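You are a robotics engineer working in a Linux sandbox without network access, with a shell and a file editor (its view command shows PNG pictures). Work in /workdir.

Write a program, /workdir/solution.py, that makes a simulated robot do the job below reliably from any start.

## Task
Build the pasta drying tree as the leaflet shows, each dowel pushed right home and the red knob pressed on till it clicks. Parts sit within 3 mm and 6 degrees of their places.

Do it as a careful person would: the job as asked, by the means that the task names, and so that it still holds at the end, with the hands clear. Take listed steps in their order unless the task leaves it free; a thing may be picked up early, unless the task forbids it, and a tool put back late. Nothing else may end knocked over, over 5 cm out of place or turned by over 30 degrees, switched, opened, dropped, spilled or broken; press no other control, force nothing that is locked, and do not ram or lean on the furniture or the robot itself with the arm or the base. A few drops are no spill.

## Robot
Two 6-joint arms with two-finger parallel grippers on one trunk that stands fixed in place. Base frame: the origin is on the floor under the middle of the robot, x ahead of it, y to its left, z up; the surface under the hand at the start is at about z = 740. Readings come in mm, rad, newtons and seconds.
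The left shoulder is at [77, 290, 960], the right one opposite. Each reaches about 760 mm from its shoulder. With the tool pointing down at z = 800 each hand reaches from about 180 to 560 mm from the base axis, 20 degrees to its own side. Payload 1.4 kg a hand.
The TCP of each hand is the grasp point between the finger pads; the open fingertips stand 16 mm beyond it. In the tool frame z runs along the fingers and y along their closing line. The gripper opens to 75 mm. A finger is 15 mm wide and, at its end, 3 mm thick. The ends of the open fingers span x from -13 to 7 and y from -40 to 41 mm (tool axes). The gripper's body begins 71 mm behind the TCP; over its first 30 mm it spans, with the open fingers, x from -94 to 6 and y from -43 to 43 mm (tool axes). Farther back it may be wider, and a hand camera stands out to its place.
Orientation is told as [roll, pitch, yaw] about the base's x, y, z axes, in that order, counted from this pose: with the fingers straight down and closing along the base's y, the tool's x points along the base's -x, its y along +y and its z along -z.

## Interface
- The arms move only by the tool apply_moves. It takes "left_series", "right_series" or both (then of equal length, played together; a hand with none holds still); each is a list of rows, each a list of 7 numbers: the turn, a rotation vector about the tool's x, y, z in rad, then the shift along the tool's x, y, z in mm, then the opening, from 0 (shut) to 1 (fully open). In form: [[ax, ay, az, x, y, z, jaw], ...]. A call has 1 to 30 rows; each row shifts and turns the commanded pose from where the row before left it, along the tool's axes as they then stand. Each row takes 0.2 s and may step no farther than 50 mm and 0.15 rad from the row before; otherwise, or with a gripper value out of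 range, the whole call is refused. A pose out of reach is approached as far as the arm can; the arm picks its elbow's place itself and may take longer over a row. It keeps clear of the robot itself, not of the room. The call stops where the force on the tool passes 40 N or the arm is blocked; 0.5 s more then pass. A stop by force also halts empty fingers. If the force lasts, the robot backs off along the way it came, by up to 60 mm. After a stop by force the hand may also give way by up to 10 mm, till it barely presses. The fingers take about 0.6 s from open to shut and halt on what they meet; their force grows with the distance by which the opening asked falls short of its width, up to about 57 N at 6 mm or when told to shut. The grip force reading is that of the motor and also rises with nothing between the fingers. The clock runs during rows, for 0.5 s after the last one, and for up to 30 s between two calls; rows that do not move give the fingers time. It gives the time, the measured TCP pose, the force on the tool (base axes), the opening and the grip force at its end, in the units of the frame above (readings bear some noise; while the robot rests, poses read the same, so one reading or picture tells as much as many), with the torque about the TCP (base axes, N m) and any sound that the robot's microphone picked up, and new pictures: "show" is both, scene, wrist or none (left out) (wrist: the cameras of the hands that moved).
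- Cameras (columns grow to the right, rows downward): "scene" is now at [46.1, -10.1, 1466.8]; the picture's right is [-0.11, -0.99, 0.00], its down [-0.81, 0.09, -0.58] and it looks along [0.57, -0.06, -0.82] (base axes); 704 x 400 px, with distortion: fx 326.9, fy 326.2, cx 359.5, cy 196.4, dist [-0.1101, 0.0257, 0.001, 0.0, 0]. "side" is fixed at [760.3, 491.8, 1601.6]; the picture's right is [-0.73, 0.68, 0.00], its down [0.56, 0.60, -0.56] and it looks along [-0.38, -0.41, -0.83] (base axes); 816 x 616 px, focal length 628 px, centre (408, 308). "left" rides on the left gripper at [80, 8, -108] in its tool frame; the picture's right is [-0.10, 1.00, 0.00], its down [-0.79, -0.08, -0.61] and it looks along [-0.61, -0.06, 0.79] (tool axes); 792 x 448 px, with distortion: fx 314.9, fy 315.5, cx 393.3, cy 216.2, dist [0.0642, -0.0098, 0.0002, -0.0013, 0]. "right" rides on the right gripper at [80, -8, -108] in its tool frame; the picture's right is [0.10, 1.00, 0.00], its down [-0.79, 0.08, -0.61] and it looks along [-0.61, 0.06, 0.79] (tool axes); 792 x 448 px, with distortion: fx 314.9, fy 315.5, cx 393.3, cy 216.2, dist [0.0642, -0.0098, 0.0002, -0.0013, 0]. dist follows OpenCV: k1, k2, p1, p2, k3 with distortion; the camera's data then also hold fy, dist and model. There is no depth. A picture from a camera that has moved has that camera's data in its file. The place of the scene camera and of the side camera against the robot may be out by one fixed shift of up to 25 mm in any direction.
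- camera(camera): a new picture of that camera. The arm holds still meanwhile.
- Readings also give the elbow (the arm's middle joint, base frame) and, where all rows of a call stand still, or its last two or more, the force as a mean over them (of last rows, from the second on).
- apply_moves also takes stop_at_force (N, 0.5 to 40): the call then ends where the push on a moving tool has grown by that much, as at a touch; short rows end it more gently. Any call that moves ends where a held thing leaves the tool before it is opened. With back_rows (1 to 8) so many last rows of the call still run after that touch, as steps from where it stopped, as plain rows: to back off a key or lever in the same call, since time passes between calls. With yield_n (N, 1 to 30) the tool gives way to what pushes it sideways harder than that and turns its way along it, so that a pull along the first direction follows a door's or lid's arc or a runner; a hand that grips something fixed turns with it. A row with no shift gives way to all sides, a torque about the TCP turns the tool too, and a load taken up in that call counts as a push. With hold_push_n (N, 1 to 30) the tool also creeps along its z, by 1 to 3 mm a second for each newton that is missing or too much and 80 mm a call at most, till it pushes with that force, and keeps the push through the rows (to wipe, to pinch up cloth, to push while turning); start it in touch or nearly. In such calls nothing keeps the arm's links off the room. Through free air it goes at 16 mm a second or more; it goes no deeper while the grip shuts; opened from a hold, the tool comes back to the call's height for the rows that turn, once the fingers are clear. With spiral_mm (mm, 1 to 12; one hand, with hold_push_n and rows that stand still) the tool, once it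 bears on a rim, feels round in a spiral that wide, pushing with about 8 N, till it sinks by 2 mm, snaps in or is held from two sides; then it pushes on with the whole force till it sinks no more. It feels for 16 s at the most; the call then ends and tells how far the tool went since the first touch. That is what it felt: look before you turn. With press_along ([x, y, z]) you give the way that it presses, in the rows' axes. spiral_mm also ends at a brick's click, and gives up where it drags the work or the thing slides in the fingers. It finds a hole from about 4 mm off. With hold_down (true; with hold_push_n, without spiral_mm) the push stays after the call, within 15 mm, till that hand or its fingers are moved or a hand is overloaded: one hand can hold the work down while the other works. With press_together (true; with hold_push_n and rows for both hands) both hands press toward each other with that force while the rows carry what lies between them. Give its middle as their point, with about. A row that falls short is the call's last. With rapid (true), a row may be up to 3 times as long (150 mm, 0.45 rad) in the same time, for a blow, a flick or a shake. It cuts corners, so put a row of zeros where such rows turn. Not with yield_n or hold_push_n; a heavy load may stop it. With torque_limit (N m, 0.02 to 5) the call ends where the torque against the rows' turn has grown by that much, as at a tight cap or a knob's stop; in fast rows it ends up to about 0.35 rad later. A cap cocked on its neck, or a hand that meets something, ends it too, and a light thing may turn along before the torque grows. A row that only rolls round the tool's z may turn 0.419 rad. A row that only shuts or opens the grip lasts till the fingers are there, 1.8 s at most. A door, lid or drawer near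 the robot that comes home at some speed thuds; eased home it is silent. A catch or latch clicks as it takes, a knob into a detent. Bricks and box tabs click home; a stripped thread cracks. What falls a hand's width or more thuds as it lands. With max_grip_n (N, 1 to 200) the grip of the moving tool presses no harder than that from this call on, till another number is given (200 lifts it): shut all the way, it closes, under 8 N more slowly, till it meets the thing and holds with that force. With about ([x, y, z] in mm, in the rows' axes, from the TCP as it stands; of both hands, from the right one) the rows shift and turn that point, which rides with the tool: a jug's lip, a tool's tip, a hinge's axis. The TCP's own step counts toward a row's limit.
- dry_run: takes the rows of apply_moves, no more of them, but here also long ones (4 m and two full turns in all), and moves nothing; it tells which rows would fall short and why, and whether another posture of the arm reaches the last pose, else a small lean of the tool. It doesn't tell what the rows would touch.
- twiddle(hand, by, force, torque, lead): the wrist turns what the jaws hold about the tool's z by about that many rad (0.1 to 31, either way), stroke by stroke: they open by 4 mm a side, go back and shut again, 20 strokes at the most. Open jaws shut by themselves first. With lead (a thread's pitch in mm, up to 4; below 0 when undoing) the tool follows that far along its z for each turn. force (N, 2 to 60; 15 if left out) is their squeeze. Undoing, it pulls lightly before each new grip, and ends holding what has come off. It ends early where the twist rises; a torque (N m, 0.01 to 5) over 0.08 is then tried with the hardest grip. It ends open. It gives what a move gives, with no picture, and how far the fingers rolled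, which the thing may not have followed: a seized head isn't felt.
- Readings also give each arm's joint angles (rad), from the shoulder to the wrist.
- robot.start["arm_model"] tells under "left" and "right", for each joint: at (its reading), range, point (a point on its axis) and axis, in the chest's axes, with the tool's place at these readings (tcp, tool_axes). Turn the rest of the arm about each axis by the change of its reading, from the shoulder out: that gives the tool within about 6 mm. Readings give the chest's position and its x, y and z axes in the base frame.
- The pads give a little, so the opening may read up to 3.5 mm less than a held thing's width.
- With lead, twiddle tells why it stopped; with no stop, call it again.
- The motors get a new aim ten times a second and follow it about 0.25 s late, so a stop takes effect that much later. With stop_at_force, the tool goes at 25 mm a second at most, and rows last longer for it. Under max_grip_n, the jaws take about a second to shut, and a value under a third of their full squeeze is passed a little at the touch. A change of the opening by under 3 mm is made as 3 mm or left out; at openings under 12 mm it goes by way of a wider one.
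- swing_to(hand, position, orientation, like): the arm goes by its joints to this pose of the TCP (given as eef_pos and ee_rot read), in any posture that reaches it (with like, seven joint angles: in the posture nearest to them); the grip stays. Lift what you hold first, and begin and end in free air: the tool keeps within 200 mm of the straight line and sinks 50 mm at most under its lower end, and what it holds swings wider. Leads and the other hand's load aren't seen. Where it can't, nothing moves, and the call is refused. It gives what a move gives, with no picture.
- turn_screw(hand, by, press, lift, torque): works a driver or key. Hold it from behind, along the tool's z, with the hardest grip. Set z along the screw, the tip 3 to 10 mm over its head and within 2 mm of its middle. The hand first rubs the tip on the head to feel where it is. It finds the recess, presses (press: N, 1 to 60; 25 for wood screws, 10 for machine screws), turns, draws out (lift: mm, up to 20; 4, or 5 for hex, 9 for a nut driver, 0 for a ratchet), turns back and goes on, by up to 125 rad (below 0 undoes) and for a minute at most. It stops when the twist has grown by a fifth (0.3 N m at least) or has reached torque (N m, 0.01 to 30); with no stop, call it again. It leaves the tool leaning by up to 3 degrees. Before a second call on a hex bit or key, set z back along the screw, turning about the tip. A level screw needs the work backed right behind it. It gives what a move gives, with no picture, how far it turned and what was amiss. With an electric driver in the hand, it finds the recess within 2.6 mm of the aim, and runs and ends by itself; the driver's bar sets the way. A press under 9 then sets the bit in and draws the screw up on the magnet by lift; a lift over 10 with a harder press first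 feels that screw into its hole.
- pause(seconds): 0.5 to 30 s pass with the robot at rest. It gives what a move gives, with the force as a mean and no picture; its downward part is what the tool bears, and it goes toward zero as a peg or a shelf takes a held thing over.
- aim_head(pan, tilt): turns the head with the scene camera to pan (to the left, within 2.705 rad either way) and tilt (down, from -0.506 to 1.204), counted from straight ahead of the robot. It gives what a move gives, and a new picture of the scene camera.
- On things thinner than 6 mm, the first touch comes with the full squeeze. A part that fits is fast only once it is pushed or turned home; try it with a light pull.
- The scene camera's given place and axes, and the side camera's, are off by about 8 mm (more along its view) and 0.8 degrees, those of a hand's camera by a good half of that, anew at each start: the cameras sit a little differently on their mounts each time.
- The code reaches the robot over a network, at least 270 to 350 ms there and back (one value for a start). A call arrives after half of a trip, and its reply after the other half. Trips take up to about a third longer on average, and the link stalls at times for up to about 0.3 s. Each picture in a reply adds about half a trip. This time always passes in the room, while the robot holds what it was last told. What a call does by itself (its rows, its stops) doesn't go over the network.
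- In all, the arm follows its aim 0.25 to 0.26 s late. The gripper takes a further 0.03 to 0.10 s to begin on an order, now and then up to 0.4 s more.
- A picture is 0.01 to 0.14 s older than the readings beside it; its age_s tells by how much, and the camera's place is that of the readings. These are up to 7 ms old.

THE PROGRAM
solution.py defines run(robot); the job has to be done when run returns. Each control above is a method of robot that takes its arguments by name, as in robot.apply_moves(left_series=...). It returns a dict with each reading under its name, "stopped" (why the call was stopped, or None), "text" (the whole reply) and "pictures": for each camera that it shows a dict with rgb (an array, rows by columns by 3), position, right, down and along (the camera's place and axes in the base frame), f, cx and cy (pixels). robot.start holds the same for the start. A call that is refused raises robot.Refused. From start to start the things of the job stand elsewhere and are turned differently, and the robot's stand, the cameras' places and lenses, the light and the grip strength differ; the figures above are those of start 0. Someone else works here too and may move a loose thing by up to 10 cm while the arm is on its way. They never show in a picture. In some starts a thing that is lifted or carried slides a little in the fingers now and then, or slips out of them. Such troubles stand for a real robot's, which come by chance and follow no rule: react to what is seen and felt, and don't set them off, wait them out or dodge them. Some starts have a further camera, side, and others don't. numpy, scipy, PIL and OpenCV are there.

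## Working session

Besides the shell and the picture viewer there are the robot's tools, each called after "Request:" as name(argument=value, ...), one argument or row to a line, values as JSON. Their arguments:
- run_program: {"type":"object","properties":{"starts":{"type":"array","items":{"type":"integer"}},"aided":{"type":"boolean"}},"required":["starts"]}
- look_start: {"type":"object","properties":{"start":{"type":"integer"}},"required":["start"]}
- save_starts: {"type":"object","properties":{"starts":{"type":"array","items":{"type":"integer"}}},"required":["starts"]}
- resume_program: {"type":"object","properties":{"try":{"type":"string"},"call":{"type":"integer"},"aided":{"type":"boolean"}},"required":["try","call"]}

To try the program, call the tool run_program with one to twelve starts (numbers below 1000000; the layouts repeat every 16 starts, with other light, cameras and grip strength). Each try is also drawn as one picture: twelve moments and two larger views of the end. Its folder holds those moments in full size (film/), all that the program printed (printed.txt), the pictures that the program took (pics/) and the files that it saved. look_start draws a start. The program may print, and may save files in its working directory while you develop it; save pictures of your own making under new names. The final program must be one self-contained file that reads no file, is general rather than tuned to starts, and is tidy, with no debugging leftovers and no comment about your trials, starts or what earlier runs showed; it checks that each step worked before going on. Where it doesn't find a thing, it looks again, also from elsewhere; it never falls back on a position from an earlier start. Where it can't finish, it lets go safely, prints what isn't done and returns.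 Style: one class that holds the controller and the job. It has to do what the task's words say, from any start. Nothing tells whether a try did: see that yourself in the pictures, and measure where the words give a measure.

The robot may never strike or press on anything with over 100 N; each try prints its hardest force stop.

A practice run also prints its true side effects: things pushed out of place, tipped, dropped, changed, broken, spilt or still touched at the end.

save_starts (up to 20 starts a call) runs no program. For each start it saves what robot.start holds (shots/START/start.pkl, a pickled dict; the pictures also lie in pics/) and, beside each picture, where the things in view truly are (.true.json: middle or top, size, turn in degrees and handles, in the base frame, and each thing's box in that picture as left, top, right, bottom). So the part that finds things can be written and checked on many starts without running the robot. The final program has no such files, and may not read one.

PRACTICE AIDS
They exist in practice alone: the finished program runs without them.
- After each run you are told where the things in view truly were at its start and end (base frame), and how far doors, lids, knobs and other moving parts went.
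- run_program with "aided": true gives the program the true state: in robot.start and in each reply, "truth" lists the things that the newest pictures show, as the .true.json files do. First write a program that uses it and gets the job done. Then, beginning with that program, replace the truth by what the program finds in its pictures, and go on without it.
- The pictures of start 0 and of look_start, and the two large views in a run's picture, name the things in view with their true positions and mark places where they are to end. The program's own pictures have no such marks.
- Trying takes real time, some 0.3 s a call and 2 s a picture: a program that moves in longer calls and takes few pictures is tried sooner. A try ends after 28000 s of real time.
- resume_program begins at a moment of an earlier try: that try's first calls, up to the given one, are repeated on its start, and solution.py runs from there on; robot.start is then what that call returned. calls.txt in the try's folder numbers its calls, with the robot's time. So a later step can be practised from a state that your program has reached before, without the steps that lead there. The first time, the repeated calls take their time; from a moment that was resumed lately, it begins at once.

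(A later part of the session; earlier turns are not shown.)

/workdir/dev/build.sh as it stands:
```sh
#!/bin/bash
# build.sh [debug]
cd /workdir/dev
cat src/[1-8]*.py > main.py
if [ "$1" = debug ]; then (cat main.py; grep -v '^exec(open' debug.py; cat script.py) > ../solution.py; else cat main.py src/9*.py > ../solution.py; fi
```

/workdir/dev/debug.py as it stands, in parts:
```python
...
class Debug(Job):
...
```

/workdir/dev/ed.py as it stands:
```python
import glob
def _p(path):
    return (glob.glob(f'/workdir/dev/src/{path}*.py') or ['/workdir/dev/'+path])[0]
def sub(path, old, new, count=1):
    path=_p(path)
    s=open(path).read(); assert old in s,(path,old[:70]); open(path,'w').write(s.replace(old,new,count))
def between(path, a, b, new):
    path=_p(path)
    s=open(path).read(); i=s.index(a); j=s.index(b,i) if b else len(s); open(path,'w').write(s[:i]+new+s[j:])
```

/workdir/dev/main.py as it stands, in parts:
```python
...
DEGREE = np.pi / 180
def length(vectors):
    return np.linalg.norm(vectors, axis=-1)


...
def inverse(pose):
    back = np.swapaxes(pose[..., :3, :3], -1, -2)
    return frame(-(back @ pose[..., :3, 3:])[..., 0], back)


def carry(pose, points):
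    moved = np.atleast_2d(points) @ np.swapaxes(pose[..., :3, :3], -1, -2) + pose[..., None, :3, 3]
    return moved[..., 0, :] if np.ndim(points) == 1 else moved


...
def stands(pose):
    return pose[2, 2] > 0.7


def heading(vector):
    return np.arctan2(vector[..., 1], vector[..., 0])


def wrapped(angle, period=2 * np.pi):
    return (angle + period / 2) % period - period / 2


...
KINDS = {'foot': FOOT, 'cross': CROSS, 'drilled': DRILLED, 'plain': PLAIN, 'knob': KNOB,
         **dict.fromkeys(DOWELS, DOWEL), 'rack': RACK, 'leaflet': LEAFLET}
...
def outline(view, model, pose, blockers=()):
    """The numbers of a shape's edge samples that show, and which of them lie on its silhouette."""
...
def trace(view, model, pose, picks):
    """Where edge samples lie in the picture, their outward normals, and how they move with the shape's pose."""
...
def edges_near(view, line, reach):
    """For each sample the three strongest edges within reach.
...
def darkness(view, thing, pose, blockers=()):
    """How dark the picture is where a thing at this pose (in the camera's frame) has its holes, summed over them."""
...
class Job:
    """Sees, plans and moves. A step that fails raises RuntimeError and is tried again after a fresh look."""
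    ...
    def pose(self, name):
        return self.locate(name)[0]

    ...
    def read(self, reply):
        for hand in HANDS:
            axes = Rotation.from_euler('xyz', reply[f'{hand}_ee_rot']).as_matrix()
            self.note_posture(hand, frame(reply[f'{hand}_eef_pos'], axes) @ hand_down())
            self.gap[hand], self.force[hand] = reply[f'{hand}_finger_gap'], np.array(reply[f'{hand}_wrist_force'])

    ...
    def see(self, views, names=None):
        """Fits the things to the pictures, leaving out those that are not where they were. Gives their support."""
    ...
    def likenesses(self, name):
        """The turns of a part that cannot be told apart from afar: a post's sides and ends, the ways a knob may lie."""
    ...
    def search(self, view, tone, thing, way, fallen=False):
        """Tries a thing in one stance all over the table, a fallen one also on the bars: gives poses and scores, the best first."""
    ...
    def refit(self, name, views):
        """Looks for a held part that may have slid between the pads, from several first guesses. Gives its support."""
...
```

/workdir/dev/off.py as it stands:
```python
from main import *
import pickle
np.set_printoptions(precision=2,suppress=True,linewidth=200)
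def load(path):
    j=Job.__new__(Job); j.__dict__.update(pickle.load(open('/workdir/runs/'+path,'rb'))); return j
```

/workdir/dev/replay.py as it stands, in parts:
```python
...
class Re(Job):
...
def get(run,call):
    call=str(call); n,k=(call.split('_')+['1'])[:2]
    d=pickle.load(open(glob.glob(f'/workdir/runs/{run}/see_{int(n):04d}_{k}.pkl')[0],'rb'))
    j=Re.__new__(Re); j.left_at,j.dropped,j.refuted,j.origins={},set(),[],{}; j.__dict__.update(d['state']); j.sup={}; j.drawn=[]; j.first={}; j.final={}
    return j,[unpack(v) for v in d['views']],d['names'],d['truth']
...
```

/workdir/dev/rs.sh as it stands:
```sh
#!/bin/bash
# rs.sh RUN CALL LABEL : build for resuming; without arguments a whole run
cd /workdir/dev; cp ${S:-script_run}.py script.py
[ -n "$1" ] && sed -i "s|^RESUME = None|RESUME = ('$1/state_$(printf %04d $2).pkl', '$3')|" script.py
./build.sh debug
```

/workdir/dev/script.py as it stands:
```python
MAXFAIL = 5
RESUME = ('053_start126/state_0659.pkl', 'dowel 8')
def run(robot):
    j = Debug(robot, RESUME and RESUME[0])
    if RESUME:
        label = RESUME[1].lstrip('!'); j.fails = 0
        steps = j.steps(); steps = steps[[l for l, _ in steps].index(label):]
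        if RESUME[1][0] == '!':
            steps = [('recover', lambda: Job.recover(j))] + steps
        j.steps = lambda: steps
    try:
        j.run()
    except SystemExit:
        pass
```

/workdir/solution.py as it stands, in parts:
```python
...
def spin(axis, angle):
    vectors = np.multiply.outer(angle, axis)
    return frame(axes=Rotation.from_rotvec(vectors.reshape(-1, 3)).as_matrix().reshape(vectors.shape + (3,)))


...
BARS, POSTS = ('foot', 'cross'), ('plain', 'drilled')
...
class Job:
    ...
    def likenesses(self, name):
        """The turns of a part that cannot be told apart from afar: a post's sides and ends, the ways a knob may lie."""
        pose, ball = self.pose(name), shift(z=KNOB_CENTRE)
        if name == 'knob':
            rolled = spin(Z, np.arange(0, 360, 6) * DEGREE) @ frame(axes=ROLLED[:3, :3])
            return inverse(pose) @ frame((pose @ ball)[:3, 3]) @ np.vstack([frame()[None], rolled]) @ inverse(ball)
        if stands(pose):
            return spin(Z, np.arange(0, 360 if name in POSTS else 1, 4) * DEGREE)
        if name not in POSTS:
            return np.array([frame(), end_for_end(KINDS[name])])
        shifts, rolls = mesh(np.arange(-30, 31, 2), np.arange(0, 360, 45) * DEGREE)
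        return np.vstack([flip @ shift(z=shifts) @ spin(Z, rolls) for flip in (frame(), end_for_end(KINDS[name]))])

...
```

View /workdir/runs/057_start138/film.png

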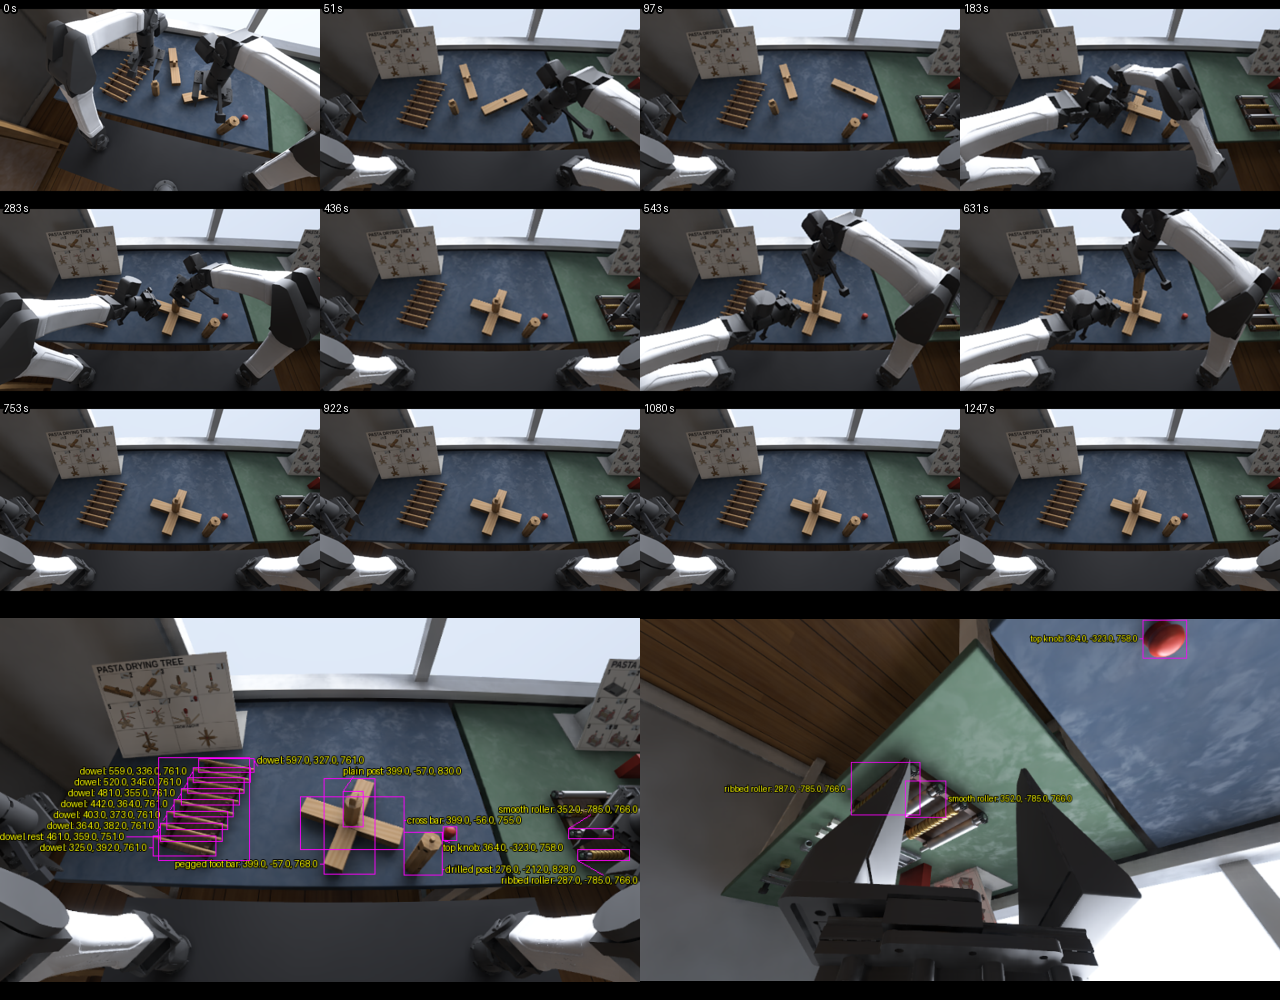

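```bash
cd /workdir/runs/057_start138; ls pics | grep png | tr '\n' ' ' | cut -c1-2600; echo; sed -n 120,260p calls.txt | awk '{printf "%s:%s:%s ", $1,$2,substr($4,1,3)}'; cat /workdir/dev/mont.py
```

```text
000_left.png 000_right.png 000_scene.png 000_side.png 002_left.png 005_left.png 007_right.png 010_right.png 011_scene.png 012_scene.png 015_left.png 018_right.png 021_left.png 025_right.png 028_right.png 032_right.png 035_right.png 041_right.png 044_right.png 051_right.png 055_right.png 060_left.png 062_left.png 071_left.png 073_left.png 078_left.png 082_left.png 083_scene.png 087_right.png 090_right.png 099_right.png 104_left.png 105_right.png 108_left.png 109_right.png 111_left.png 112_right.png 115_left.png 116_right.png 119_left.png 120_right.png 122_left.png 123_right.png 129_left.png 130_right.png 131_scene.png 134_left.png 139_right.png 142_right.png 150_right.png 154_left.png 155_right.png 157_left.png 158_right.png 161_left.png 162_right.png 164_left.png 165_right.png 168_left.png 169_right.png 171_left.png 172_right.png 178_left.png 179_right.png 180_scene.png 183_right.png 185_right.png 188_right.png 192_right.png 196_left.png 197_right.png 199_left.png 200_right.png 202_left.png 203_right.png 205_left.png 206_right.png 208_left.png 209_right.png 213_left.png 214_right.png 217_left.png 218_right.png 221_left.png 222_right.png 226_left.png 227_right.png 229_left.png 230_right.png 233_left.png 234_right.png 237_left.png 238_right.png 241_left.png 242_right.png 245_left.png 246_right.png 249_left.png 250_right.png 253_left.png 254_right.png 258_left.png 259_right.png 262_left.png 263_right.png 270_right.png 274_right.png 277_right.png 281_scene.png 282_scene.png 284_right.png 286_right.png 288_right.png 290_right.png 296_right.png 299_left.png 300_right.png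 302_left.png 303_right.png 305_left.png 306_right.png 308_left.png 309_right.png 313_left.png 314_right.png 317_left.png 318_right.png 320_left.png 321_right.png 324_left.png 325_right.png 328_left.png 329_right.png 332_left.png 333_right.png 336_left.png 337_right.png 340_left.png 341_right.png 343_left.png 344_right.png 347_left.png 348_right.png 351_left.png 352_right.png 355_left.png 356_right.png 359_left.png 360_right.png 363_left.png 364_right.png 367_left.png 368_right.png 375_right.png 379_right.png 382_right.png 385_scene.png 386_scene.png 388_right.png 390_right.png 392_right.png 394_right.png 399_right.png 403_left.png 404_right.png 406_left.png 407_right.png 409_left.png 410_right.png 412_left.png 413_right.png 415_left.png 416_right.png 419_left.png 420_right.png 423_left.png 424_right.png 427_left.png 428_right.png 432_left.png 433_right.png 435_left.png 436_right.png 439_left.png 440_right.png 443_left.png 444_right.png 447_left.png 448_right.png 451_left.png 452_right.png 455_

120:240.2:app 121:241.5:app 122:241.8:cam 123:245.6:app 124:251.9:app 125:252.2:cam 126:252.7:cam 127:255.9:app 128:256.2:cam 129:256.7:cam 130:259.5:app 131:259.8:cam 132:260.3:cam 133:263.1:app 134:263.4:cam 135:264.0:cam 136:266.6:app 137:268.2:app 138:268.5:cam 139:269.0:cam 140:271.9:app 141:272.2:cam 142:272.7:cam 143:275.5:app 144:277.5:app 145:278.9:app 146:280.9:app 147:281.3:cam 148:281.7:cam 149:283.0:cam 150:289.9:app 151:292.8:app 152:293.1:cam 153:297.1:app 154:297.4:cam 155:299.9:app 156:300.2:cam 157:302.6:app 158:304.1:app 159:306.1:app 160:306.4:cam 161:310.5:app 162:316.4:app 163:316.7:cam 164:317.2:cam 165:320.3:app 166:320.6:cam 167:321.1:cam 168:324.1:app 169:324.4:cam 170:324.9:cam 171:327.8:app 172:328.1:cam 173:328.6:cam 174:331.3:app 175:331.6:cam 176:332.1:cam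 177:334.7:app 178:336.3:app 179:336.6:cam 180:337.1:cam 181:340.5:app 182:342.3:app 183:342.6:cam 184:343.1:cam 185:345.7:app 186:347.4:app 187:347.7:cam 188:348.2:cam 189:351.5:app 190:353.4:app 191:353.7:cam 192:354.2:cam 193:357.1:app 194:357.4:cam 195:357.9:cam 196:360.8:app 197:362.4:app 198:362.7:cam 199:363.2:cam 200:366.6:app 201:368.5:app 202:368.8:cam 203:369.3:cam 204:372.2:app 205:372.5:cam 206:373.0:cam 207:375.9:app 208:377.5:app 209:377.8:cam 210:378.3:cam 211:381.5:app 212:383.4:app 213:383.7:cam 214:384.2:cam 215:387.0:app 216:388.6:app 217:388.9:cam 218:389.4:cam 219:392.9:app 220:394.7:app 221:395.0:cam 222:395.5:cam 223:398.0:app 224:399.6:app 225:400.0:cam 226:400.5:cam 227:404.0:app 228:405.4:app 229:407.9:app 230:413.7:app 231:416.9:app 232:417.2:cam 233:419.8:app 234:421.0:app 235:422.8:app 236:423.1:cam 237:425.2:app 238:427.2:app 239:427.5:cam 240:430.5:app 241:435.9:app 242:437.2:aim 243:438.3:cam 244:443.9:app 245:444.2:cam 246:447.5:app 247:447.8:cam 248:451.8:app 249:452.1:cam 250:454.6:app 251:454.9:cam 252:457.2:app 253:458.5:app 254:459.9:app 255:461.9:app 256:462.2:cam 257:466.2:app 258:472.1:app 259:472.4:cam 260:472.9:cam import sys,glob
from PIL import Image,ImageDraw
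# usage: mont.py out cols scale rot files...
out,cols,sc,rot=sys.argv[1],int(sys.argv[2]),float(sys.argv[3]),int(sys.argv[4])
fs=sys.argv[5:]
ims=[Image.open(f).convert('RGB').rotate(rot) for f in fs]
ims=[i.resize((int(i.width*sc),int(i.height*sc)),Image.LANCZOS) for i in ims]
w=max(i.width for i in ims);h=max(i.height for i in ims)
W=Image.new('RGB',(w*cols,h*((len(ims)+cols-1)//cols)))
for k,(i,f) in enumerate(zip(ims,fs)):
    ImageDraw.Draw(i).text((3,3),f.split('/')[-1],fill=(255,255,0))
    W.paste(i,(w*(k%cols),h*(k//cols)))
W.save(out)
```

```bash
cd /workdir/runs/057_start138/pics; python3 /workdir/dev/mont.py /tmp/m.png 2 1.0 0 183_right.png 192_right.png 208_left.png 209_right.png 213_left.png 214_right.png 217_left.png 218_right.png
```

```text
(no output)
```

View /tmp/m.png

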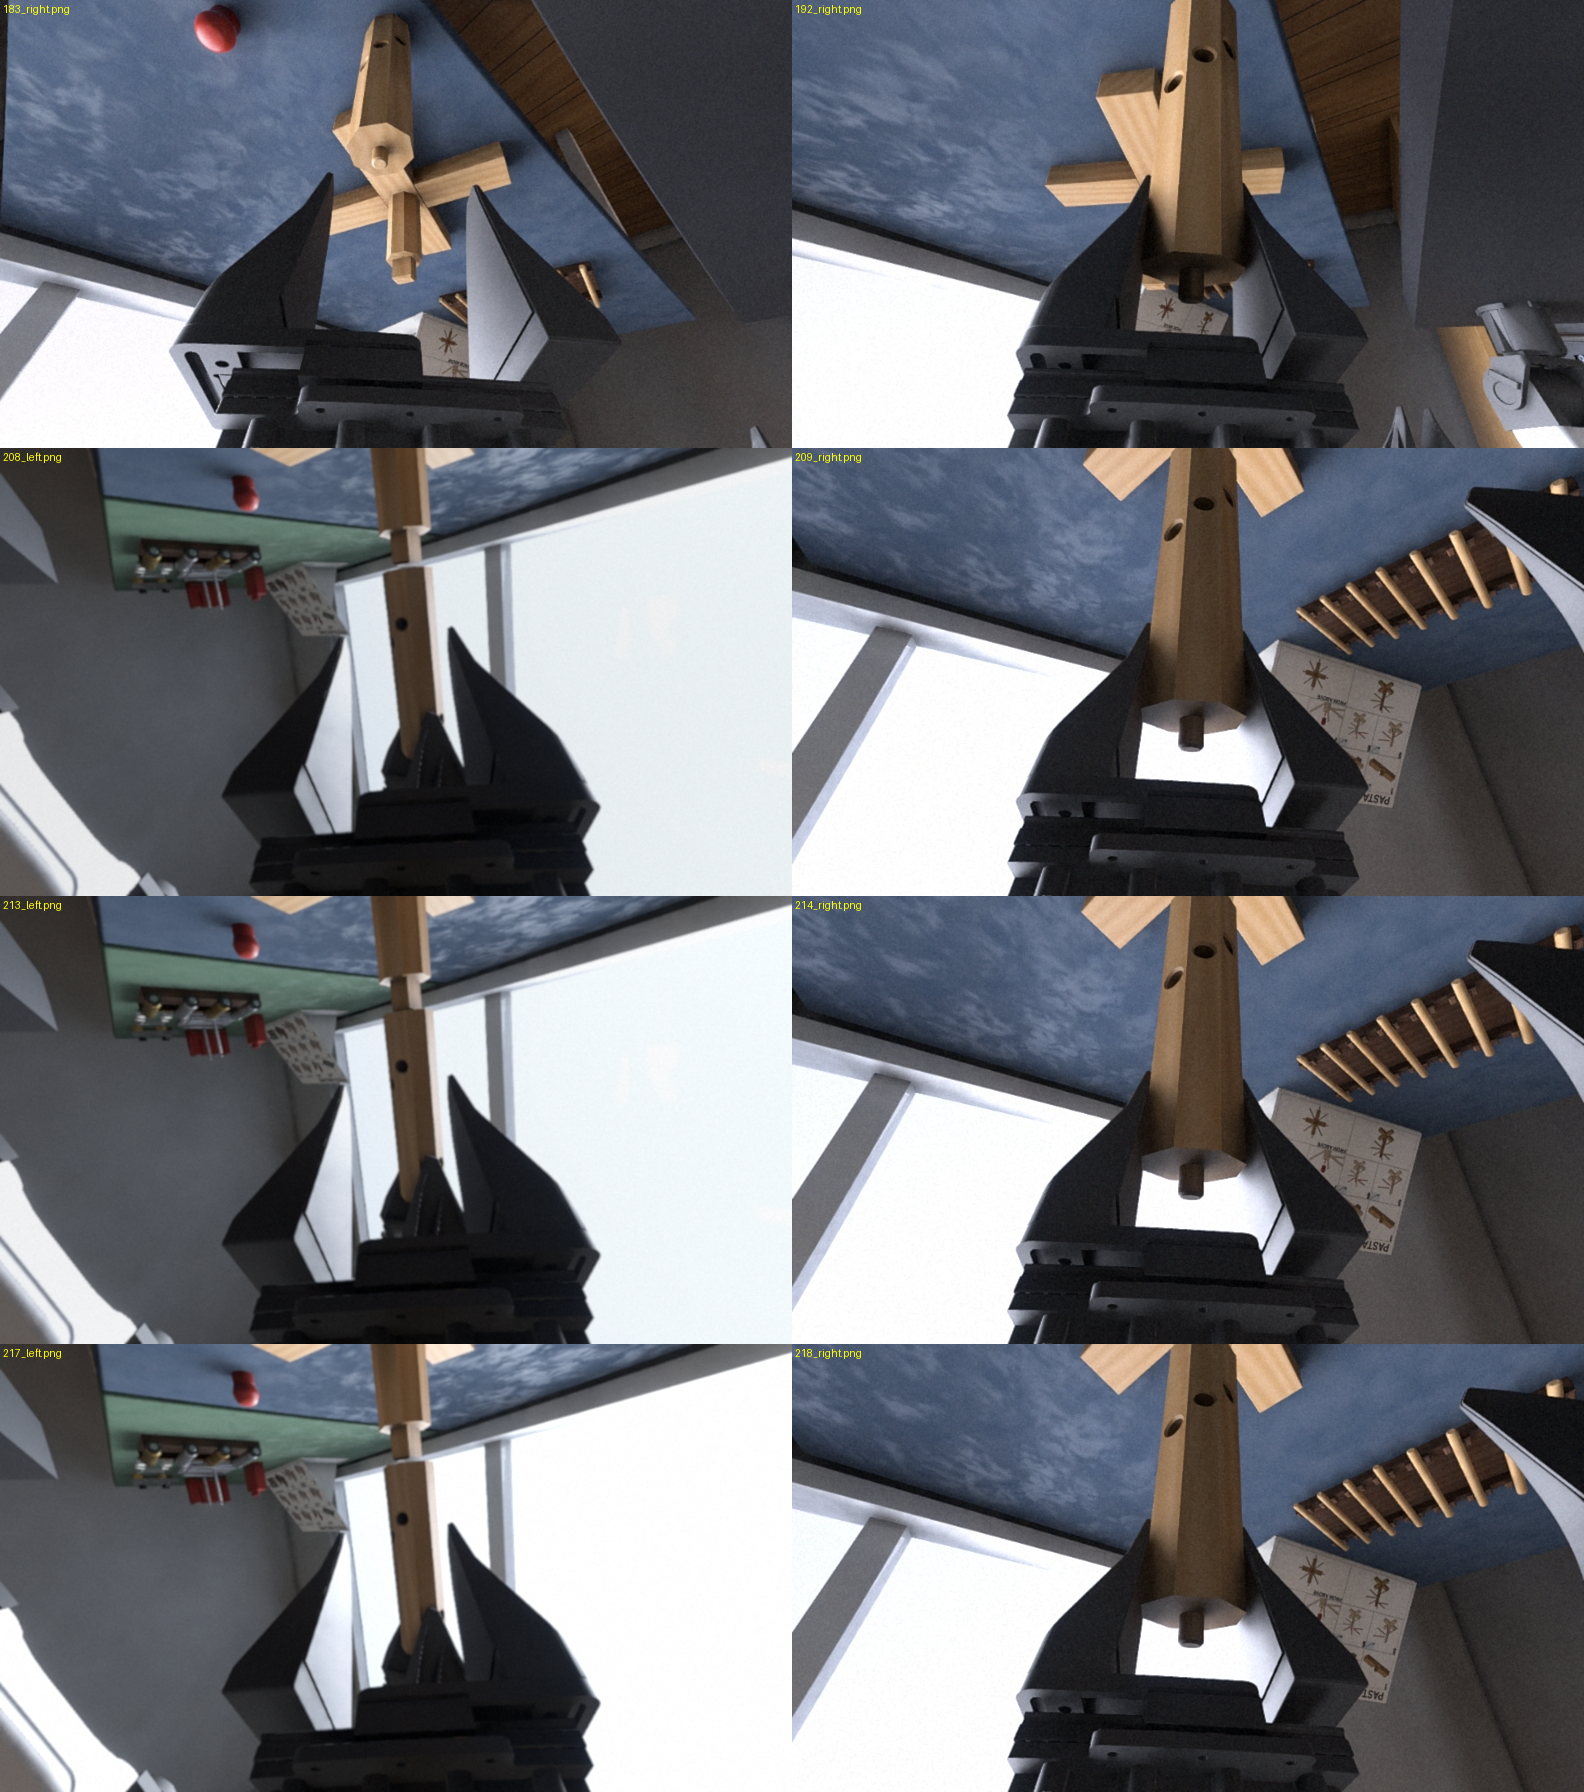

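```bash
cd /workdir/dev; cat > script_short.py <<'E'
MAXFAIL = 0
RESUME = None
def run(robot):
    j = Debug(robot, RESUME and RESUME[0])
    steps = j.steps()[:6]
    if RESUME:
        label = RESUME[1].lstrip('!'); j.fails = 0
        steps = steps[[l for l, _ in steps].index(label):]
    j.steps = lambda: steps
    try:
        j.run()
    except SystemExit:
        pass
E
S=script_short ./rs.sh; tail -5 ../solution.py; cat replay.py
```

```text
    j.steps = lambda: steps
    try:
        j.run()
    except SystemExit:
        pass
"""replay.py RUN CALL[_k] ... : redoes a look with the present code and draws it to /tmp/m.png"""
import sys,glob,time
from off import *
class Re(Job):
    def fit(s,sights):
        super().fit(sights)
        for x in sights:
            if len(x.picks): x.hits=(x.trust/(1+(x.errors/2)**4)).max(1)>0.25
    def support(s,name,sights):
        v=s.sup[name]=super().support(name,sights); s.first.setdefault(name,[Box(view=x.view,pixels=x.line.pixels,hits=x.hits) for x in sights]); s.final[name]=[Box(view=x.view,pixels=x.line.pixels,hits=x.hits) for x in sights]; return v
def unpack(v):
    v=Box(**v); v.image=cv2.imdecode(v.image,1).astype(np.float32)
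    red,_,blue=np.moveaxis(np.log(v.image+15),-1,0); v.tone=red-blue+0.5*np.minimum(blue,4.3); return v
def get(run,call):
    call=str(call); n,k=(call.split('_')+['1'])[:2]
    d=pickle.load(open(glob.glob(f'/workdir/runs/{run}/see_{int(n):04d}_{k}.pkl')[0],'rb'))
    j=Re.__new__(Re); j.left_at,j.dropped,j.refuted,j.origins={},set(),[],{}; j.__dict__.update(d['state']); j.sup={}; j.drawn=[]; j.first={}; j.final={}
    return j,[unpack(v) for v in d['views']],d['names'],d['truth']
def draw(j,views,z=2):
    out=[]
    for view in views:
        im=cv2.resize(np.clip(view.image,0,255).astype(np.uint8),None,fx=z,fy=z,interpolation=cv2.INTER_CUBIC)
        for xs in j.final.values():
            for x in xs:
                if x.view is view:
                    for p,hit in zip(x.pixels,x.hits):
                        cv2.circle(im,tuple(int(v) for v in np.round(((p+0.5)*z-0.5)*16)),14,(0,255,0) if hit else (255,0,255),-1,cv2.LINE_AA,4)
        out.append(im if view.camera=='scene' else im[::-1,::-1])
    return out
def show(ims,cols=2,width=1740):
    w=width//cols; h=int(w*448/792); W=np.zeros((h*((len(ims)+cols-1)//cols),w*cols,3),np.uint8)
    for k,im in enumerate(ims): W[h*(k//cols):h*(k//cols+1),w*(k%cols):w*(k%cols+1)]=cv2.resize(np.ascontiguousarray(im),(w,h),interpolation=cv2.INTER_AREA)
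    cv2.imwrite('/tmp/m.png',W[...,::-1])
def misses(j):
    return ' | '.join(f"{n} {j.miss(n,(JOINS[n].base if n in JOINS else 'drilled'),j.seats[n])[:3].round(1)}" for n in j.seats if n in j.things())
if __name__=='__main__':
    ims=[]
    for call in sys.argv[2:]:
        j,views,names,truth=get(sys.argv[1],call); t=time.time()
        seen=j.see(views,names)
        print(call,f'{time.time()-t:.1f}s',' '.join(f'{n.replace("dowel ","d")}={100*v:.0f}' for n,v in sorted(j.sup.items())))
        ims+=draw(j,views)
    show(ims,2 if len(ims)>1 else 1,1740 if len(ims)>1 else 1400)
```

Request:
run_program(
  starts=[138],
  aided=true,
)

```text
start 138: the program ran to its end; ended at 402 s after 234 calls; force stops 0; side effects: dt head is still touched; picture: runs/058_start138/film.png
truly, at the start (base frame, mm): pegged foot bar middle [610.0, 108.0, 768.0], turned -162.0 degrees; cross bar middle [456.0, -114.0, 755.0], turned -153.0 degrees; plain post middle [400.0, 165.0, 800.0], turned -64.0 degrees; drilled post middle [269.0, -208.0, 828.0], turned -80.0 degrees; dowel middle [325.0, 392.0, 761.0], turned -103.0 degrees; dowel middle [364.0, 382.0, 761.0], turned -103.0 degrees; dowel middle [403.0, 373.0, 761.0], turned -103.0 degrees; dowel middle [442.0, 364.0, 761.0], turned -103.0 degrees; dowel middle [481.0, 355.0, 761.0], turned -103.0 degrees; dowel middle [520.0, 345.0, 761.0], turned -103.0 degrees; dowel middle [559.0, 336.0, 761.0], turned -103.0 degrees; dowel middle [597.0, 327.0, 761.0], turned -103.0 degrees; top knob middle [364.0, -323.0, 758.0], turned -161.0 degrees; dowel rest middle [461.0, 359.0, 751.0], turned -103.0 degrees
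truly, at the end (base frame, mm): pegged foot bar middle [402.0, -58.0, 768.0], turned 159.0 degrees; cross bar middle [402.0, -58.0, 755.0], turned 159.0 degrees; plain post middle [402.0, -58.0, 830.0], turned -21.0 degrees; drilled post middle [400.0, -56.0, 993.0], turned -110.0 degrees; dowel middle [325.0, 392.0, 761.0], turned -103.0 degrees; dowel middle [364.0, 382.0, 761.0], turned -103.0 degrees; dowel middle [403.0, 373.0, 761.0], turned -103.0 degrees; dowel middle [442.0, 364.0, 761.0], turned -103.0 degrees; dowel middle [481.0, 355.0, 761.0], turned -103.0 degrees; dowel middle [520.0, 345.0, 761.0], turned -103.0 degrees; dowel middle [559.0, 336.0, 761.0], turned -103.0 degrees; dowel middle [597.0, 327.0, 761.0], turned -103.0 degrees; top knob middle [364.0, -323.0, 758.0], turned -161.0 degrees; dowel rest middle [461.0, 359.0, 751.0], turned -103.0 degrees
```

```bash
cd /workdir/dev; cp solution_v10.py ../solution.py; export OMP_NUM_THREADS=1; sed -n 1,22p ../runs/058_start138/notes.txt | cut -c1-200; grep -A16 'STEP the drilled' ../runs/058_start138/notes.txt | cut -c1-200; ls ../runs/058_start138/see_00[12]* ../runs/058_start138/see_01[45]*; ls *turn* ident.py 2>/dev/null; cat ident.py | head -30
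```

```text
[0 0s] STEP finding the parts
[0 0s] CHECKPOINT finding the parts
[10 16s] see s   0.0s
[10 16s] see s foot=94  0.2s
[10 16s] see s cross=90  0.2s
[10 16s] see s drilled=92  0.2s
[10 16s] see s plain=94  0.1s
[10 16s] see s knob=100  0.1s
[10 16s] see s d1=100  0.1s
[10 16s] see s d2=100  0.1s
[10 16s] see s d3=100  0.1s
[10 16s] see s d4=94  0.1s
[10 16s] see s d5=97  0.1s
[10 16s] see s d6=98  0.1s
[10 16s] see s d7=100  0.1s
[10 16s] see s d8=100  0.1s
[10 16s] DONE finding the parts True 20s real 9s cpu 230MB
[10 16s] STEP telling the parts apart
[10 16s] CHECKPOINT telling the parts apart
[12 28s] see l cross=100 d1=92 d2=97 d3=95 d6=100 d8=91 foot=87 plain=72  0.4s
[12 28s] see l plain=84  0.1s
[14 35s] see r cross=97 d1=98 d3=93 d8=98 drilled=99 foot=93 knob=100 plain=100  0.5s
[148 272s] STEP the drilled post
[148 272s] CHECKPOINT the drilled post
[149 272s] see s cross=100 drilled=92 foot=99 knob=100 plain=91  0.3s
[152 283s] see r cross=100 d1=94 d5=82 d8=92 drilled=99 foot=100 knob=100 plain=98  0.4s
[152 283s] see r drilled=99  0.2s
[152 283s] GRIP drilled right p24 [ -1.  -1. 138.] cost 1.1
[154 287s] see r cross=100 d1=91 d2=100 d3=97 d6=100 d8=100 drilled=94 foot=100 plain=96  0.4s
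[156 290s] see r cross=100 d1=56 d2=83 d3=91 d6=91 d8=97 drilled=96 foot=100 plain=98  0.4s
[158 294s] miss right hand [-0.2 -0.2  0.2] [-0.1  0.2  0.1]
[159 295s] gap 39.8
[161 297s] see r cross=100 d3=100 d8=100 foot=100 plain=97  0.3s
[161 297s] refit drilled 0.93 merit 86 0.1s
[165 307s] see lr cross=100 d1=60 d2=75 d3=71 d4=100 d6=88 d7=78 d8=87 foot=100 knob=95 plain=94  0.5s
[165 307s] refit drilled 0.87 merit 78 0.2s
[165 307s] miss drilled [-4.6 -0.1 56.5] [-0.7  0.8  0.2]
[168 311s] see lr cross=100 d1=84 d2=77 d3=93 d5=94 d6=79 d7=86 d8=97 foot=97 knob=96 plain=95  0.5s
[168 311s] refit drilled 0.91 merit 78 0.1s
../runs/058_start138/see_0010_1.pkl
../runs/058_start138/see_0010_10.pkl
../runs/058_start138/see_0010_11.pkl
../runs/058_start138/see_0010_12.pkl
../runs/058_start138/see_0010_13.pkl
../runs/058_start138/see_0010_14.pkl
../runs/058_start138/see_0010_2.pkl
../runs/058_start138/see_0010_3.pkl
../runs/058_start138/see_0010_4.pkl
../runs/058_start138/see_0010_5.pkl
../runs/058_start138/see_0010_6.pkl
../runs/058_start138/see_0010_7.pkl
../runs/058_start138/see_0010_8.pkl
../runs/058_start138/see_0010_9.pkl
../runs/058_start138/see_0012_1.pkl
../runs/058_start138/see_0012_2.pkl
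../runs/058_start138/see_0014_1.pkl
../runs/058_start138/see_0014_2.pkl
../runs/058_start138/see_0016_1.pkl
../runs/058_start138/see_0019_1.pkl
../runs/058_start138/see_0021_1.pkl
../runs/058_start138/see_0024_1.pkl
../runs/058_start138/see_0026_1.pkl
../runs/058_start138/see_0142_1.pkl
../runs/058_start138/see_0148_1.pkl
../runs/058_start138/see_0149_1.pkl
../runs/058_start138/see_0152_1.pkl
../runs/058_start138/see_0152_2.pkl
../runs/058_start138/see_0154_1.pkl
../runs/058_start138/see_0156_1.pkl
ident.py
"""close looks: own identity against the lookalike's"""
from replay import *
import os
def cases(pattern):
    for r in sorted(glob.glob('/workdir/runs/'+pattern)):
        fs=sorted(glob.glob(r+'/see_*_1.pkl'))[:150]; prev=None; done=set()
        for f in fs:
            st=pickle.load(open(f,'rb'))['state']
            if prev:
                for n in (prev[1]-st['unchecked'])&set(BARS+POSTS)-done: done.add(n); yield r.split('/')[-1],int(prev[0][-10:-6]),n
            prev=(f,set(st['unchecked']))
            if len(done)==4: break
if __name__=='__main__':
  for k,(run,call,name) in enumerate(cases(sys.argv[1])):
    if k%2!=int(sys.argv[2]): continue
    j,views,names,truth=get(run,call); view=views[0]; pose=j.pose(name)
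    own=j.imagine(name,pose,view); rival=j.imagine(LOOKALIKES[name],pose@spin(Z,np.pi/2),view)
    print(run,call,view.camera,name,f'own {own[0]:.2f} rival {rival[0]:.2f} margin {own[0]-rival[0]:.2f}',flush=True)
```

```bash
cd /workdir/dev; export OMP_NUM_THREADS=1; cat > turns.py <<'E'
"""turns.py collect : looks at the drilled post with its true turn"""
from replay import *
import os
def collect():
    D=pickle.load(open('data/turns.pkl','rb')) if os.path.exists('data/turns.pkl') else {}
    for r in sorted(glob.glob('/workdir/runs/0[3-9]*')):
        run=os.path.basename(r)
        if any(k[0]==run for k in D) or not os.path.exists(r+'/notes.txt'): continue
        notes=open(r+'/notes.txt').read()
        m=re.search(r'\[(\d+) \d+s\] STEP dowel 1',notes); end=int(m[1]) if m else 300
        for f in sorted(glob.glob(r+'/see_*_1.pkl')):
            n=int(f[-10:-6])
            if n>end: break
            d=pickle.load(open(f,'rb')); st=d['state']
            t=[t for t in d['truth'] or [] if t['name']=='drilled post']
            if not t or 'drilled' in st['lost'] or d['views'][0]['camera']=='scene': continue
            f2=f[:-5]+'2.pkl'; kind=None
            if os.path.exists(f2) and pickle.load(open(f2,'rb'))['names']==['drilled']: kind='inspect'
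            elif st['parents']['drilled'] and st['parents']['drilled'].endswith('hand') and not any(k[0]==run and k[2]=='held' for k in D): kind='held'
            elif st['parents']['drilled'] is None and len(d['views'])==1:
                j=Job.__new__(Job); j.__dict__.update(st); c=carry(inverse(j.pose(d['views'][0]['camera']+' hand'))@j.pose('drilled'),np.array([0,0,135.]))
                if length(c)<75 and st['gap'][d['views'][0]['camera']]>55: kind='near'
            if kind: D[run,n,kind]=t[0]
    pickle.dump(D,open('data/turns.pkl','wb')); print(len(D),{k:sum(x[2]==k for x in D) for k in ('inspect','near','held')})
if __name__=='__main__': collect()
E
time python3 turns.py
```

```text
353 {'inspect': 123, 'near': 175, 'held': 55}
real	0m22.769s
user	0m3.078s
sys	0m2.279s
```

```bash
cd /workdir/dev; export OMP_NUM_THREADS=1; cat > turns2.py <<'E'
from replay import *
D=pickle.load(open('data/turns.pkl','rb')); out={}
for k,(key,t) in enumerate(D.items()):
    if k%2!=int(sys.argv[1]): continue
    run,n,kind=key
    j,views,names,truth=get(run,n)
    if t['tilt']>10: continue
    j.see(views,names)
    if kind=='held': j.refit('drilled',views)
    view=[v for v in views if kind!='held' or j.parents['drilled']==v.camera+' hand'][0]
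    out[key]=dict(state={a:b for a,b in j.__dict__.items() if a not in ('first','final','drawn')},image=np.clip(view.image+0.5,0,255).astype(np.uint8),view={a:b for a,b in vars(view).items() if a not in ('image','tone')},yaw=t['yaw'])
pickle.dump(out,open(f'/tmp/turns_{sys.argv[1]}.pkl','wb')); print(len(out))
E
(python3 turns2.py 0 & python3 turns2.py 1; wait); cat > turns3.py <<'E'
from replay import *
def cases(kinds=('inspect',)):
    for h in (0,1):
        for key,c in pickle.load(open(f'/tmp/turns_{h}.pkl','rb')).items():
            if key[2] not in kinds: continue
            j=Re.__new__(Re); j.__dict__.update(c['state']); j.first={}; j.final={}
            v=Box(**c['view']); v.image=c['image'].astype(np.float32); red,_,blue=np.moveaxis(np.log(v.image+15),-1,0); v.tone=red-blue+0.5*np.minimum(blue,4.3)
            yield key,j,v,c['yaw']*DEGREE
def parts(j,view):
    name='drilled'; thing, turns = KINDS[name], j.likenesses(name)
    blockers = [blocker for other, blocker in j.blockers(view.camera).items() if other != name]
    E,H=np.zeros((2,len(turns)))
    for k, pose in enumerate(inverse(j.pose(view.camera)) @ j.pose(name) @ turns):
        picks, _ = outline(view, thing.fine, pose, blockers)
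        if len(picks):
            offsets, trust, _ = edges_near(view, trace(view, thing.fine, pose, picks), 2)
            E[k] = np.sum((trust / (1 + offsets ** 2)).max(1) - 0.2); H[k]=darkness(view, thing, pose, blockers)
    return E,H,heading((j.pose(name)@turns)[:,:3,0])
if __name__=='__main__':
    rows=[]
    for key,j,v,yaw in cases():
        E,H,A=parts(j,v); S=E+30*H; good=np.abs(wrapped(A-yaw))<22*DEGREE
        a,b=np.argmax(np.where(good,S,-1e9)),np.argmax(np.where(good,-1e9,S))
        eye=carry(inverse(j.pose('drilled')),j.pose(v.camera)[:3,3])-(0,0,100)
        rows.append((S[a]-S[b],f'{key[0]} {key[1]} margin {S[a]-S[b]:.0f} edges {E[a]:.0f}/{E[b]:.0f} holes {H[a]:.2f}/{H[b]:.2f} err {wrapped(A[a]-yaw)/DEGREE:.0f} wrong {wrapped(A[b]-yaw)/DEGREE:.0f} elev {np.degrees(np.arctan2(eye[2],length(eye[:2]))):.0f} dist {length(eye):.0f}'))
    for m,r in sorted(rows)[:30]: print(r)
    print(np.percentile([m for m,r in rows],(10,25,50,75)))
E
python3 turns3.py
```

```text
167
169
040_start2 193 margin -123 edges 104/132 holes -0.75/2.41 err 2 wrong -90 elev 49 dist 213
040_start2 215 margin -108 edges 89/125 holes -0.25/2.13 err 3 wrong -89 elev 52 dist 246
040_start2 186 margin -107 edges 112/121 holes -0.73/2.58 err 1 wrong -91 elev 51 dist 253
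040_start2 200 margin -41 edges 116/133 holes -0.75/0.04 err 11 wrong 55 elev 47 dist 264
040_start2 237 margin -31 edges 67/50 holes -0.74/0.86 err 21 wrong -103 elev 49 dist 213
040_start2 224 margin -28 edges 106/87 holes -0.74/0.84 err -16 wrong -108 elev 48 dist 213
040_start2 208 margin -27 edges -11/11 holes -0.49/-0.34 err -9 wrong 127 elev 49 dist 213
058_start138 152 margin -26 edges 261/328 holes 1.16/-0.20 err 2 wrong 90 elev 60 dist 261
040_start2 222 margin -22 edges 110/130 holes -0.75/-0.72 err 8 wrong 52 elev 50 dist 252
040_start2 235 margin -21 edges 106/127 holes -0.75/-0.75 err 8 wrong 52 elev 50 dist 251
040_start2 241 margin -13 edges 88/112 holes -0.14/-0.51 err -9 wrong -53 elev 47 dist 264
058_start138 14 margin -11 edges 287/343 holes 1.33/-0.17 err -3 wrong 89 elev 60 dist 260
040_start2 248 margin -2 edges 40/42 holes 0.00/0.00 err -20 wrong -68 elev 34 dist 192
048_start58 148 margin -0 edges 264/298 holes 0.99/-0.14 err -2 wrong 90 elev 60 dist 261
050_start42 14 margin 10 edges 272/303 holes 1.22/-0.16 err -2 wrong 90 elev 59 dist 261
049_start82 14 margin 11 edges 266/301 holes 1.05/-0.48 err -2 wrong 90 elev 60 dist 258
040_start12 34 margin 17 edges 223/298 holes 2.54/-0.53 err -1 wrong 135 elev 49 dist 257
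040_start1 186 margin 18 edges 224/302 holes 2.44/-0.75 err -2 wrong 134 elev 48 dist 256
049_start28 202 margin 18 edges 228/280 holes 1.94/-0.41 err -0 wrong 136 elev 49 dist 256
049_start52 14 margin 18 edges 226/267 holes 1.54/-0.44 err 2 wrong 90 elev 59 dist 261
042_start10 237 margin 20 edges 308/331 holes 0.92/-0.50 err -1 wrong 135 elev 60 dist 262
040_start2 228 margin 21 edges 70/74 holes 0.09/-0.72 err -9 wrong 39 elev 48 dist 263
049_start49 14 margin 22 edges 221/263 holes 1.73/-0.39 err 3 wrong -89 elev 49 dist 258
041_start10 220 margin 22 edges 296/317 holes 0.93/-0.50 err -1 wrong -45 elev 60 dist 261
040_start10 177 margin 28 edges 305/325 holes 1.10/-0.50 err -1 wrong 135 elev 60 dist 260
040_start2 166 margin 28 edges 278/292 holes 0.89/-0.49 err 2 wrong -134 elev 60 dist 262
042_start2 276 margin 31 edges 291/302 holes 0.93/-0.50 err 2 wrong 46 elev 59 dist 263
040_start1 206 margin 31 edges 248/284 holes 1.76/-0.50 err 2 wrong 90 elev 48 dist 258
049_start47 22 margin 33 edges 278/307 holes 1.61/-0.45 err 0 wrong -136 elev 60 dist 258
049_start50 15 margin 36 edges 316/334 holes 1.33/-0.49 err 1 wrong -135 elev 59 dist 262
[-7.45 34.85 67.54 80.98]
```

```bash
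cd /workdir/dev; export OMP_NUM_THREADS=1; python3 - <<'E'
from ed import *
sub('50',"return spin(Z, np.arange(0, 360 if name in POSTS else 1, 4) * DEGREE)","return spin(Z, np.arange(0, 360 if name in POSTS else 1, 45 / 12) * DEGREE)")
E
./build.sh; cp solution_v10.py ../solution.py; python3 turns3.py | grep -v '^040_start2 '
```

```text
042_start10 237 margin 33 edges 331/331 holes 0.90/-0.20 err -0 wrong 45 elev 60 dist 262
048_start58 148 margin 34 edges 298/298 holes 0.97/-0.14 err 0 wrong 90 elev 60 dist 261
042_start2 276 margin 34 edges 302/302 holes 0.95/-0.20 err 1 wrong 136 elev 59 dist 263
041_start10 220 margin 36 edges 317/317 holes 0.98/-0.21 err -0 wrong 45 elev 60 dist 261
049_start82 14 margin 37 edges 301/301 holes 1.04/-0.18 err 0 wrong -180 elev 60 dist 258
058_start138 152 margin 38 edges 328/328 holes 1.08/-0.18 err 0 wrong 45 elev 60 dist 261
041_start7 220 margin 39 edges 241/241 holes 1.16/-0.14 err -1 wrong 44 elev 60 dist 260
040_start10 177 margin 40 edges 325/325 holes 1.10/-0.22 err -0 wrong 45 elev 60 dist 260
049_start55 15 margin 40 edges 257/257 holes 1.23/-0.10 err -1 wrong 134 elev 61 dist 256
049_start82 155 margin 41 edges 285/285 holes 1.23/-0.13 err 0 wrong -180 elev 60 dist 260
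050_start42 14 margin 43 edges 303/303 holes 1.26/-0.16 err -0 wrong 90 elev 59 dist 261
050_start39 164 margin 43 edges 377/377 holes 1.28/-0.17 err -0 wrong 135 elev 60 dist 262
049_start50 156 margin 44 edges 316/316 holes 1.25/-0.20 err 0 wrong -180 elev 60 dist 261
049_start50 15 margin 45 edges 334/334 holes 1.32/-0.18 err -0 wrong 180 elev 59 dist 262
058_start138 14 margin 45 edges 343/343 holes 1.35/-0.17 err -1 wrong 89 elev 60 dist 260
040_start7 166 margin 46 edges 296/296 holes 1.37/-0.15 err -0 wrong 45 elev 60 dist 262
049_start55 152 margin 47 edges 265/265 holes 1.47/-0.09 err -1 wrong 134 elev 60 dist 261
[21.89 46.2  70.37 86.61]
```

```bash
cd /workdir/dev; export OMP_NUM_THREADS=1; cat > turns4.py <<'E'
from replay import *
import os
rows=[]
for k,r in enumerate(sorted(glob.glob('/workdir/runs/0[3-9]*'))):
    if k%2!=int(sys.argv[1]) or not os.path.exists(r+'/notes.txt'): continue
    run=os.path.basename(r)
    for f2 in sorted(glob.glob(r+'/see_0[012]*_2.pkl')):
        d=pickle.load(open(f2,'rb')); t=[t for t in d['truth'] or [] if t['name']=='plain post']
        if d['names']!=['plain'] or d['views'][0]['camera']=='scene' or not t or t[0]['tilt']>10 or d['state']['parents']['plain']: continue
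        n=int(f2[-10:-6]); j,views,names,truth=get(run,n); view=views[0]; j.see(views,names); name='plain'
        if 'plain' in j.lost or not stands(j.pose(name)): continue
        thing,turns=KINDS[name],j.likenesses(name); blockers=[b for o,b in j.blockers(view.camera).items() if o!=name]; S=np.zeros(len(turns))
        for i,pose in enumerate(inverse(j.pose(view.camera))@j.pose(name)@turns):
            picks,_=outline(view,thing.fine,pose,blockers)
            if len(picks):
                offsets,trust,_=edges_near(view,trace(view,thing.fine,pose,picks),2); S[i]=np.sum((trust/(1+offsets**2)).max(1)-0.2)+30*darkness(view,thing,pose,blockers)
        A=wrapped(heading((j.pose(name)@turns)[:,:3,0])-t[0]['yaw']*DEGREE,np.pi); good=np.abs(A)<22*DEGREE
        a,b=np.argmax(np.where(good,S,-1e9)),np.argmax(np.where(good,-1e9,S))
        print(f'{S[a]-S[b]:.0f} {run} {n} {S[a]:.0f}/{S[b]:.0f} err {A[a]/DEGREE:.0f} wrong {A[b]/DEGREE:.0f} prior {A[0]/DEGREE:.0f}')
E
(python3 turns4.py 0 > /tmp/p0.txt & python3 turns4.py 1 > /tmp/p1.txt; wait); cat /tmp/p0.txt /tmp/p1.txt | sort -n | awk 'NR<=14 || NR%12==0'; cat /tmp/p?.txt | wc -l; python3 turns3.py | grep '^040_start2 '; python3 replay.py 040_start2 186 193 215 237
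```

```text
36 058_start138 12 155/119 err 4 wrong -86 prior -89
38 042_start2 138 173/135 err 1 wrong -89 prior 1
39 040_start6 102 152/112 err -1 wrong 44 prior -1
39 048_start58 113 168/128 err 5 wrong -85 prior -89
39 049_start50 12 206/167 err 1 wrong 46 prior 1
39 050_start42 12 172/133 err 0 wrong -90 prior -90
40 040_start2 102 178/138 err 1 wrong -89 prior 1
41 049_start82 12 183/143 err 1 wrong 46 prior 1
41 058_start138 109 163/122 err 5 wrong -85 prior 1
44 049_start47 20 253/209 err -0 wrong -45 prior -0
45 049_start47 30 256/211 err -0 wrong -45 prior -0
45 050_start35 113 187/142 err -1 wrong 89 prior -1
45 050_start42 108 185/141 err 1 wrong -89 prior 1
45 050_start43 177 181/136 err -1 wrong 89 prior -1
50 050_start39 12 254/204 err 0 wrong 45 prior -45
55 041_start13 253 234/179 err 1 wrong -44 prior -44
57 049_start48 99 226/169 err -1 wrong -46 prior -1
60 041_start1 159 283/224 err 1 wrong 46 prior -44
62 049_start28 12 301/239 err -1 wrong 44 prior 89
66 041_start5 61 270/204 err -0 wrong 45 prior -0
71 050_start37 145 196/124 err -1 wrong -46 prior -1
99
040_start2 186 margin -101 edges 127/130 holes -0.73/2.56 err -0 wrong -90 elev 51 dist 253
040_start2 193 margin -99 edges 128/132 holes -0.74/2.41 err -0 wrong -90 elev 49 dist 213
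040_start2 215 margin -72 edges 125/125 holes -0.25/2.13 err 1 wrong -89 elev 52 dist 246
040_start2 224 margin -50 edges 95/98 holes -0.74/0.82 err -15 wrong -105 elev 48 dist 213
040_start2 222 margin -37 edges 127/130 holes -0.75/0.38 err 7 wrong -38 elev 50 dist 252
040_start2 200 margin -24 edges 133/133 holes -0.75/0.04 err 10 wrong 55 elev 47 dist 264
040_start2 237 margin -13 edges 78/79 holes -0.75/-0.31 err 19 wrong -116 elev 49 dist 213
040_start2 208 margin -10 edges -5/-2 holes -0.50/-0.28 err -9 wrong 126 elev 49 dist 213
040_start2 235 margin -8 edges 125/125 holes -0.73/-0.48 err 7 wrong -38 elev 50 dist 251
040_start2 248 margin 0 edges 45/45 holes 0.00/0.00 err -22 wrong -67 elev 34 dist 192
040_start2 228 margin 4 edges 77/75 holes -0.13/-0.19 err -6 wrong -51 elev 48 dist 263
040_start2 241 margin 15 edges 82/77 holes -0.13/-0.48 err -7 wrong -52 elev 47 dist 264
040_start2 166 margin 32 edges 292/292 holes 0.90/-0.16 err 1 wrong 136 elev 60 dist 262
186 0.5s cross=100 d2=93 d3=99 d4=99 d5=98 d6=91 d7=94 d8=85 drilled=61 foot=94 plain=99
193 0.5s cross=100 drilled=22 foot=100 knob=99 plain=89
215 0.2s cross=100 drilled=64 foot=83 knob=100 plain=96
237 0.8s cross=75 d1=100 d2=98 d3=100 d4=100 d5=35 d6=61 d7=12 d8=9 drilled=42 foot=96 plain=22
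```

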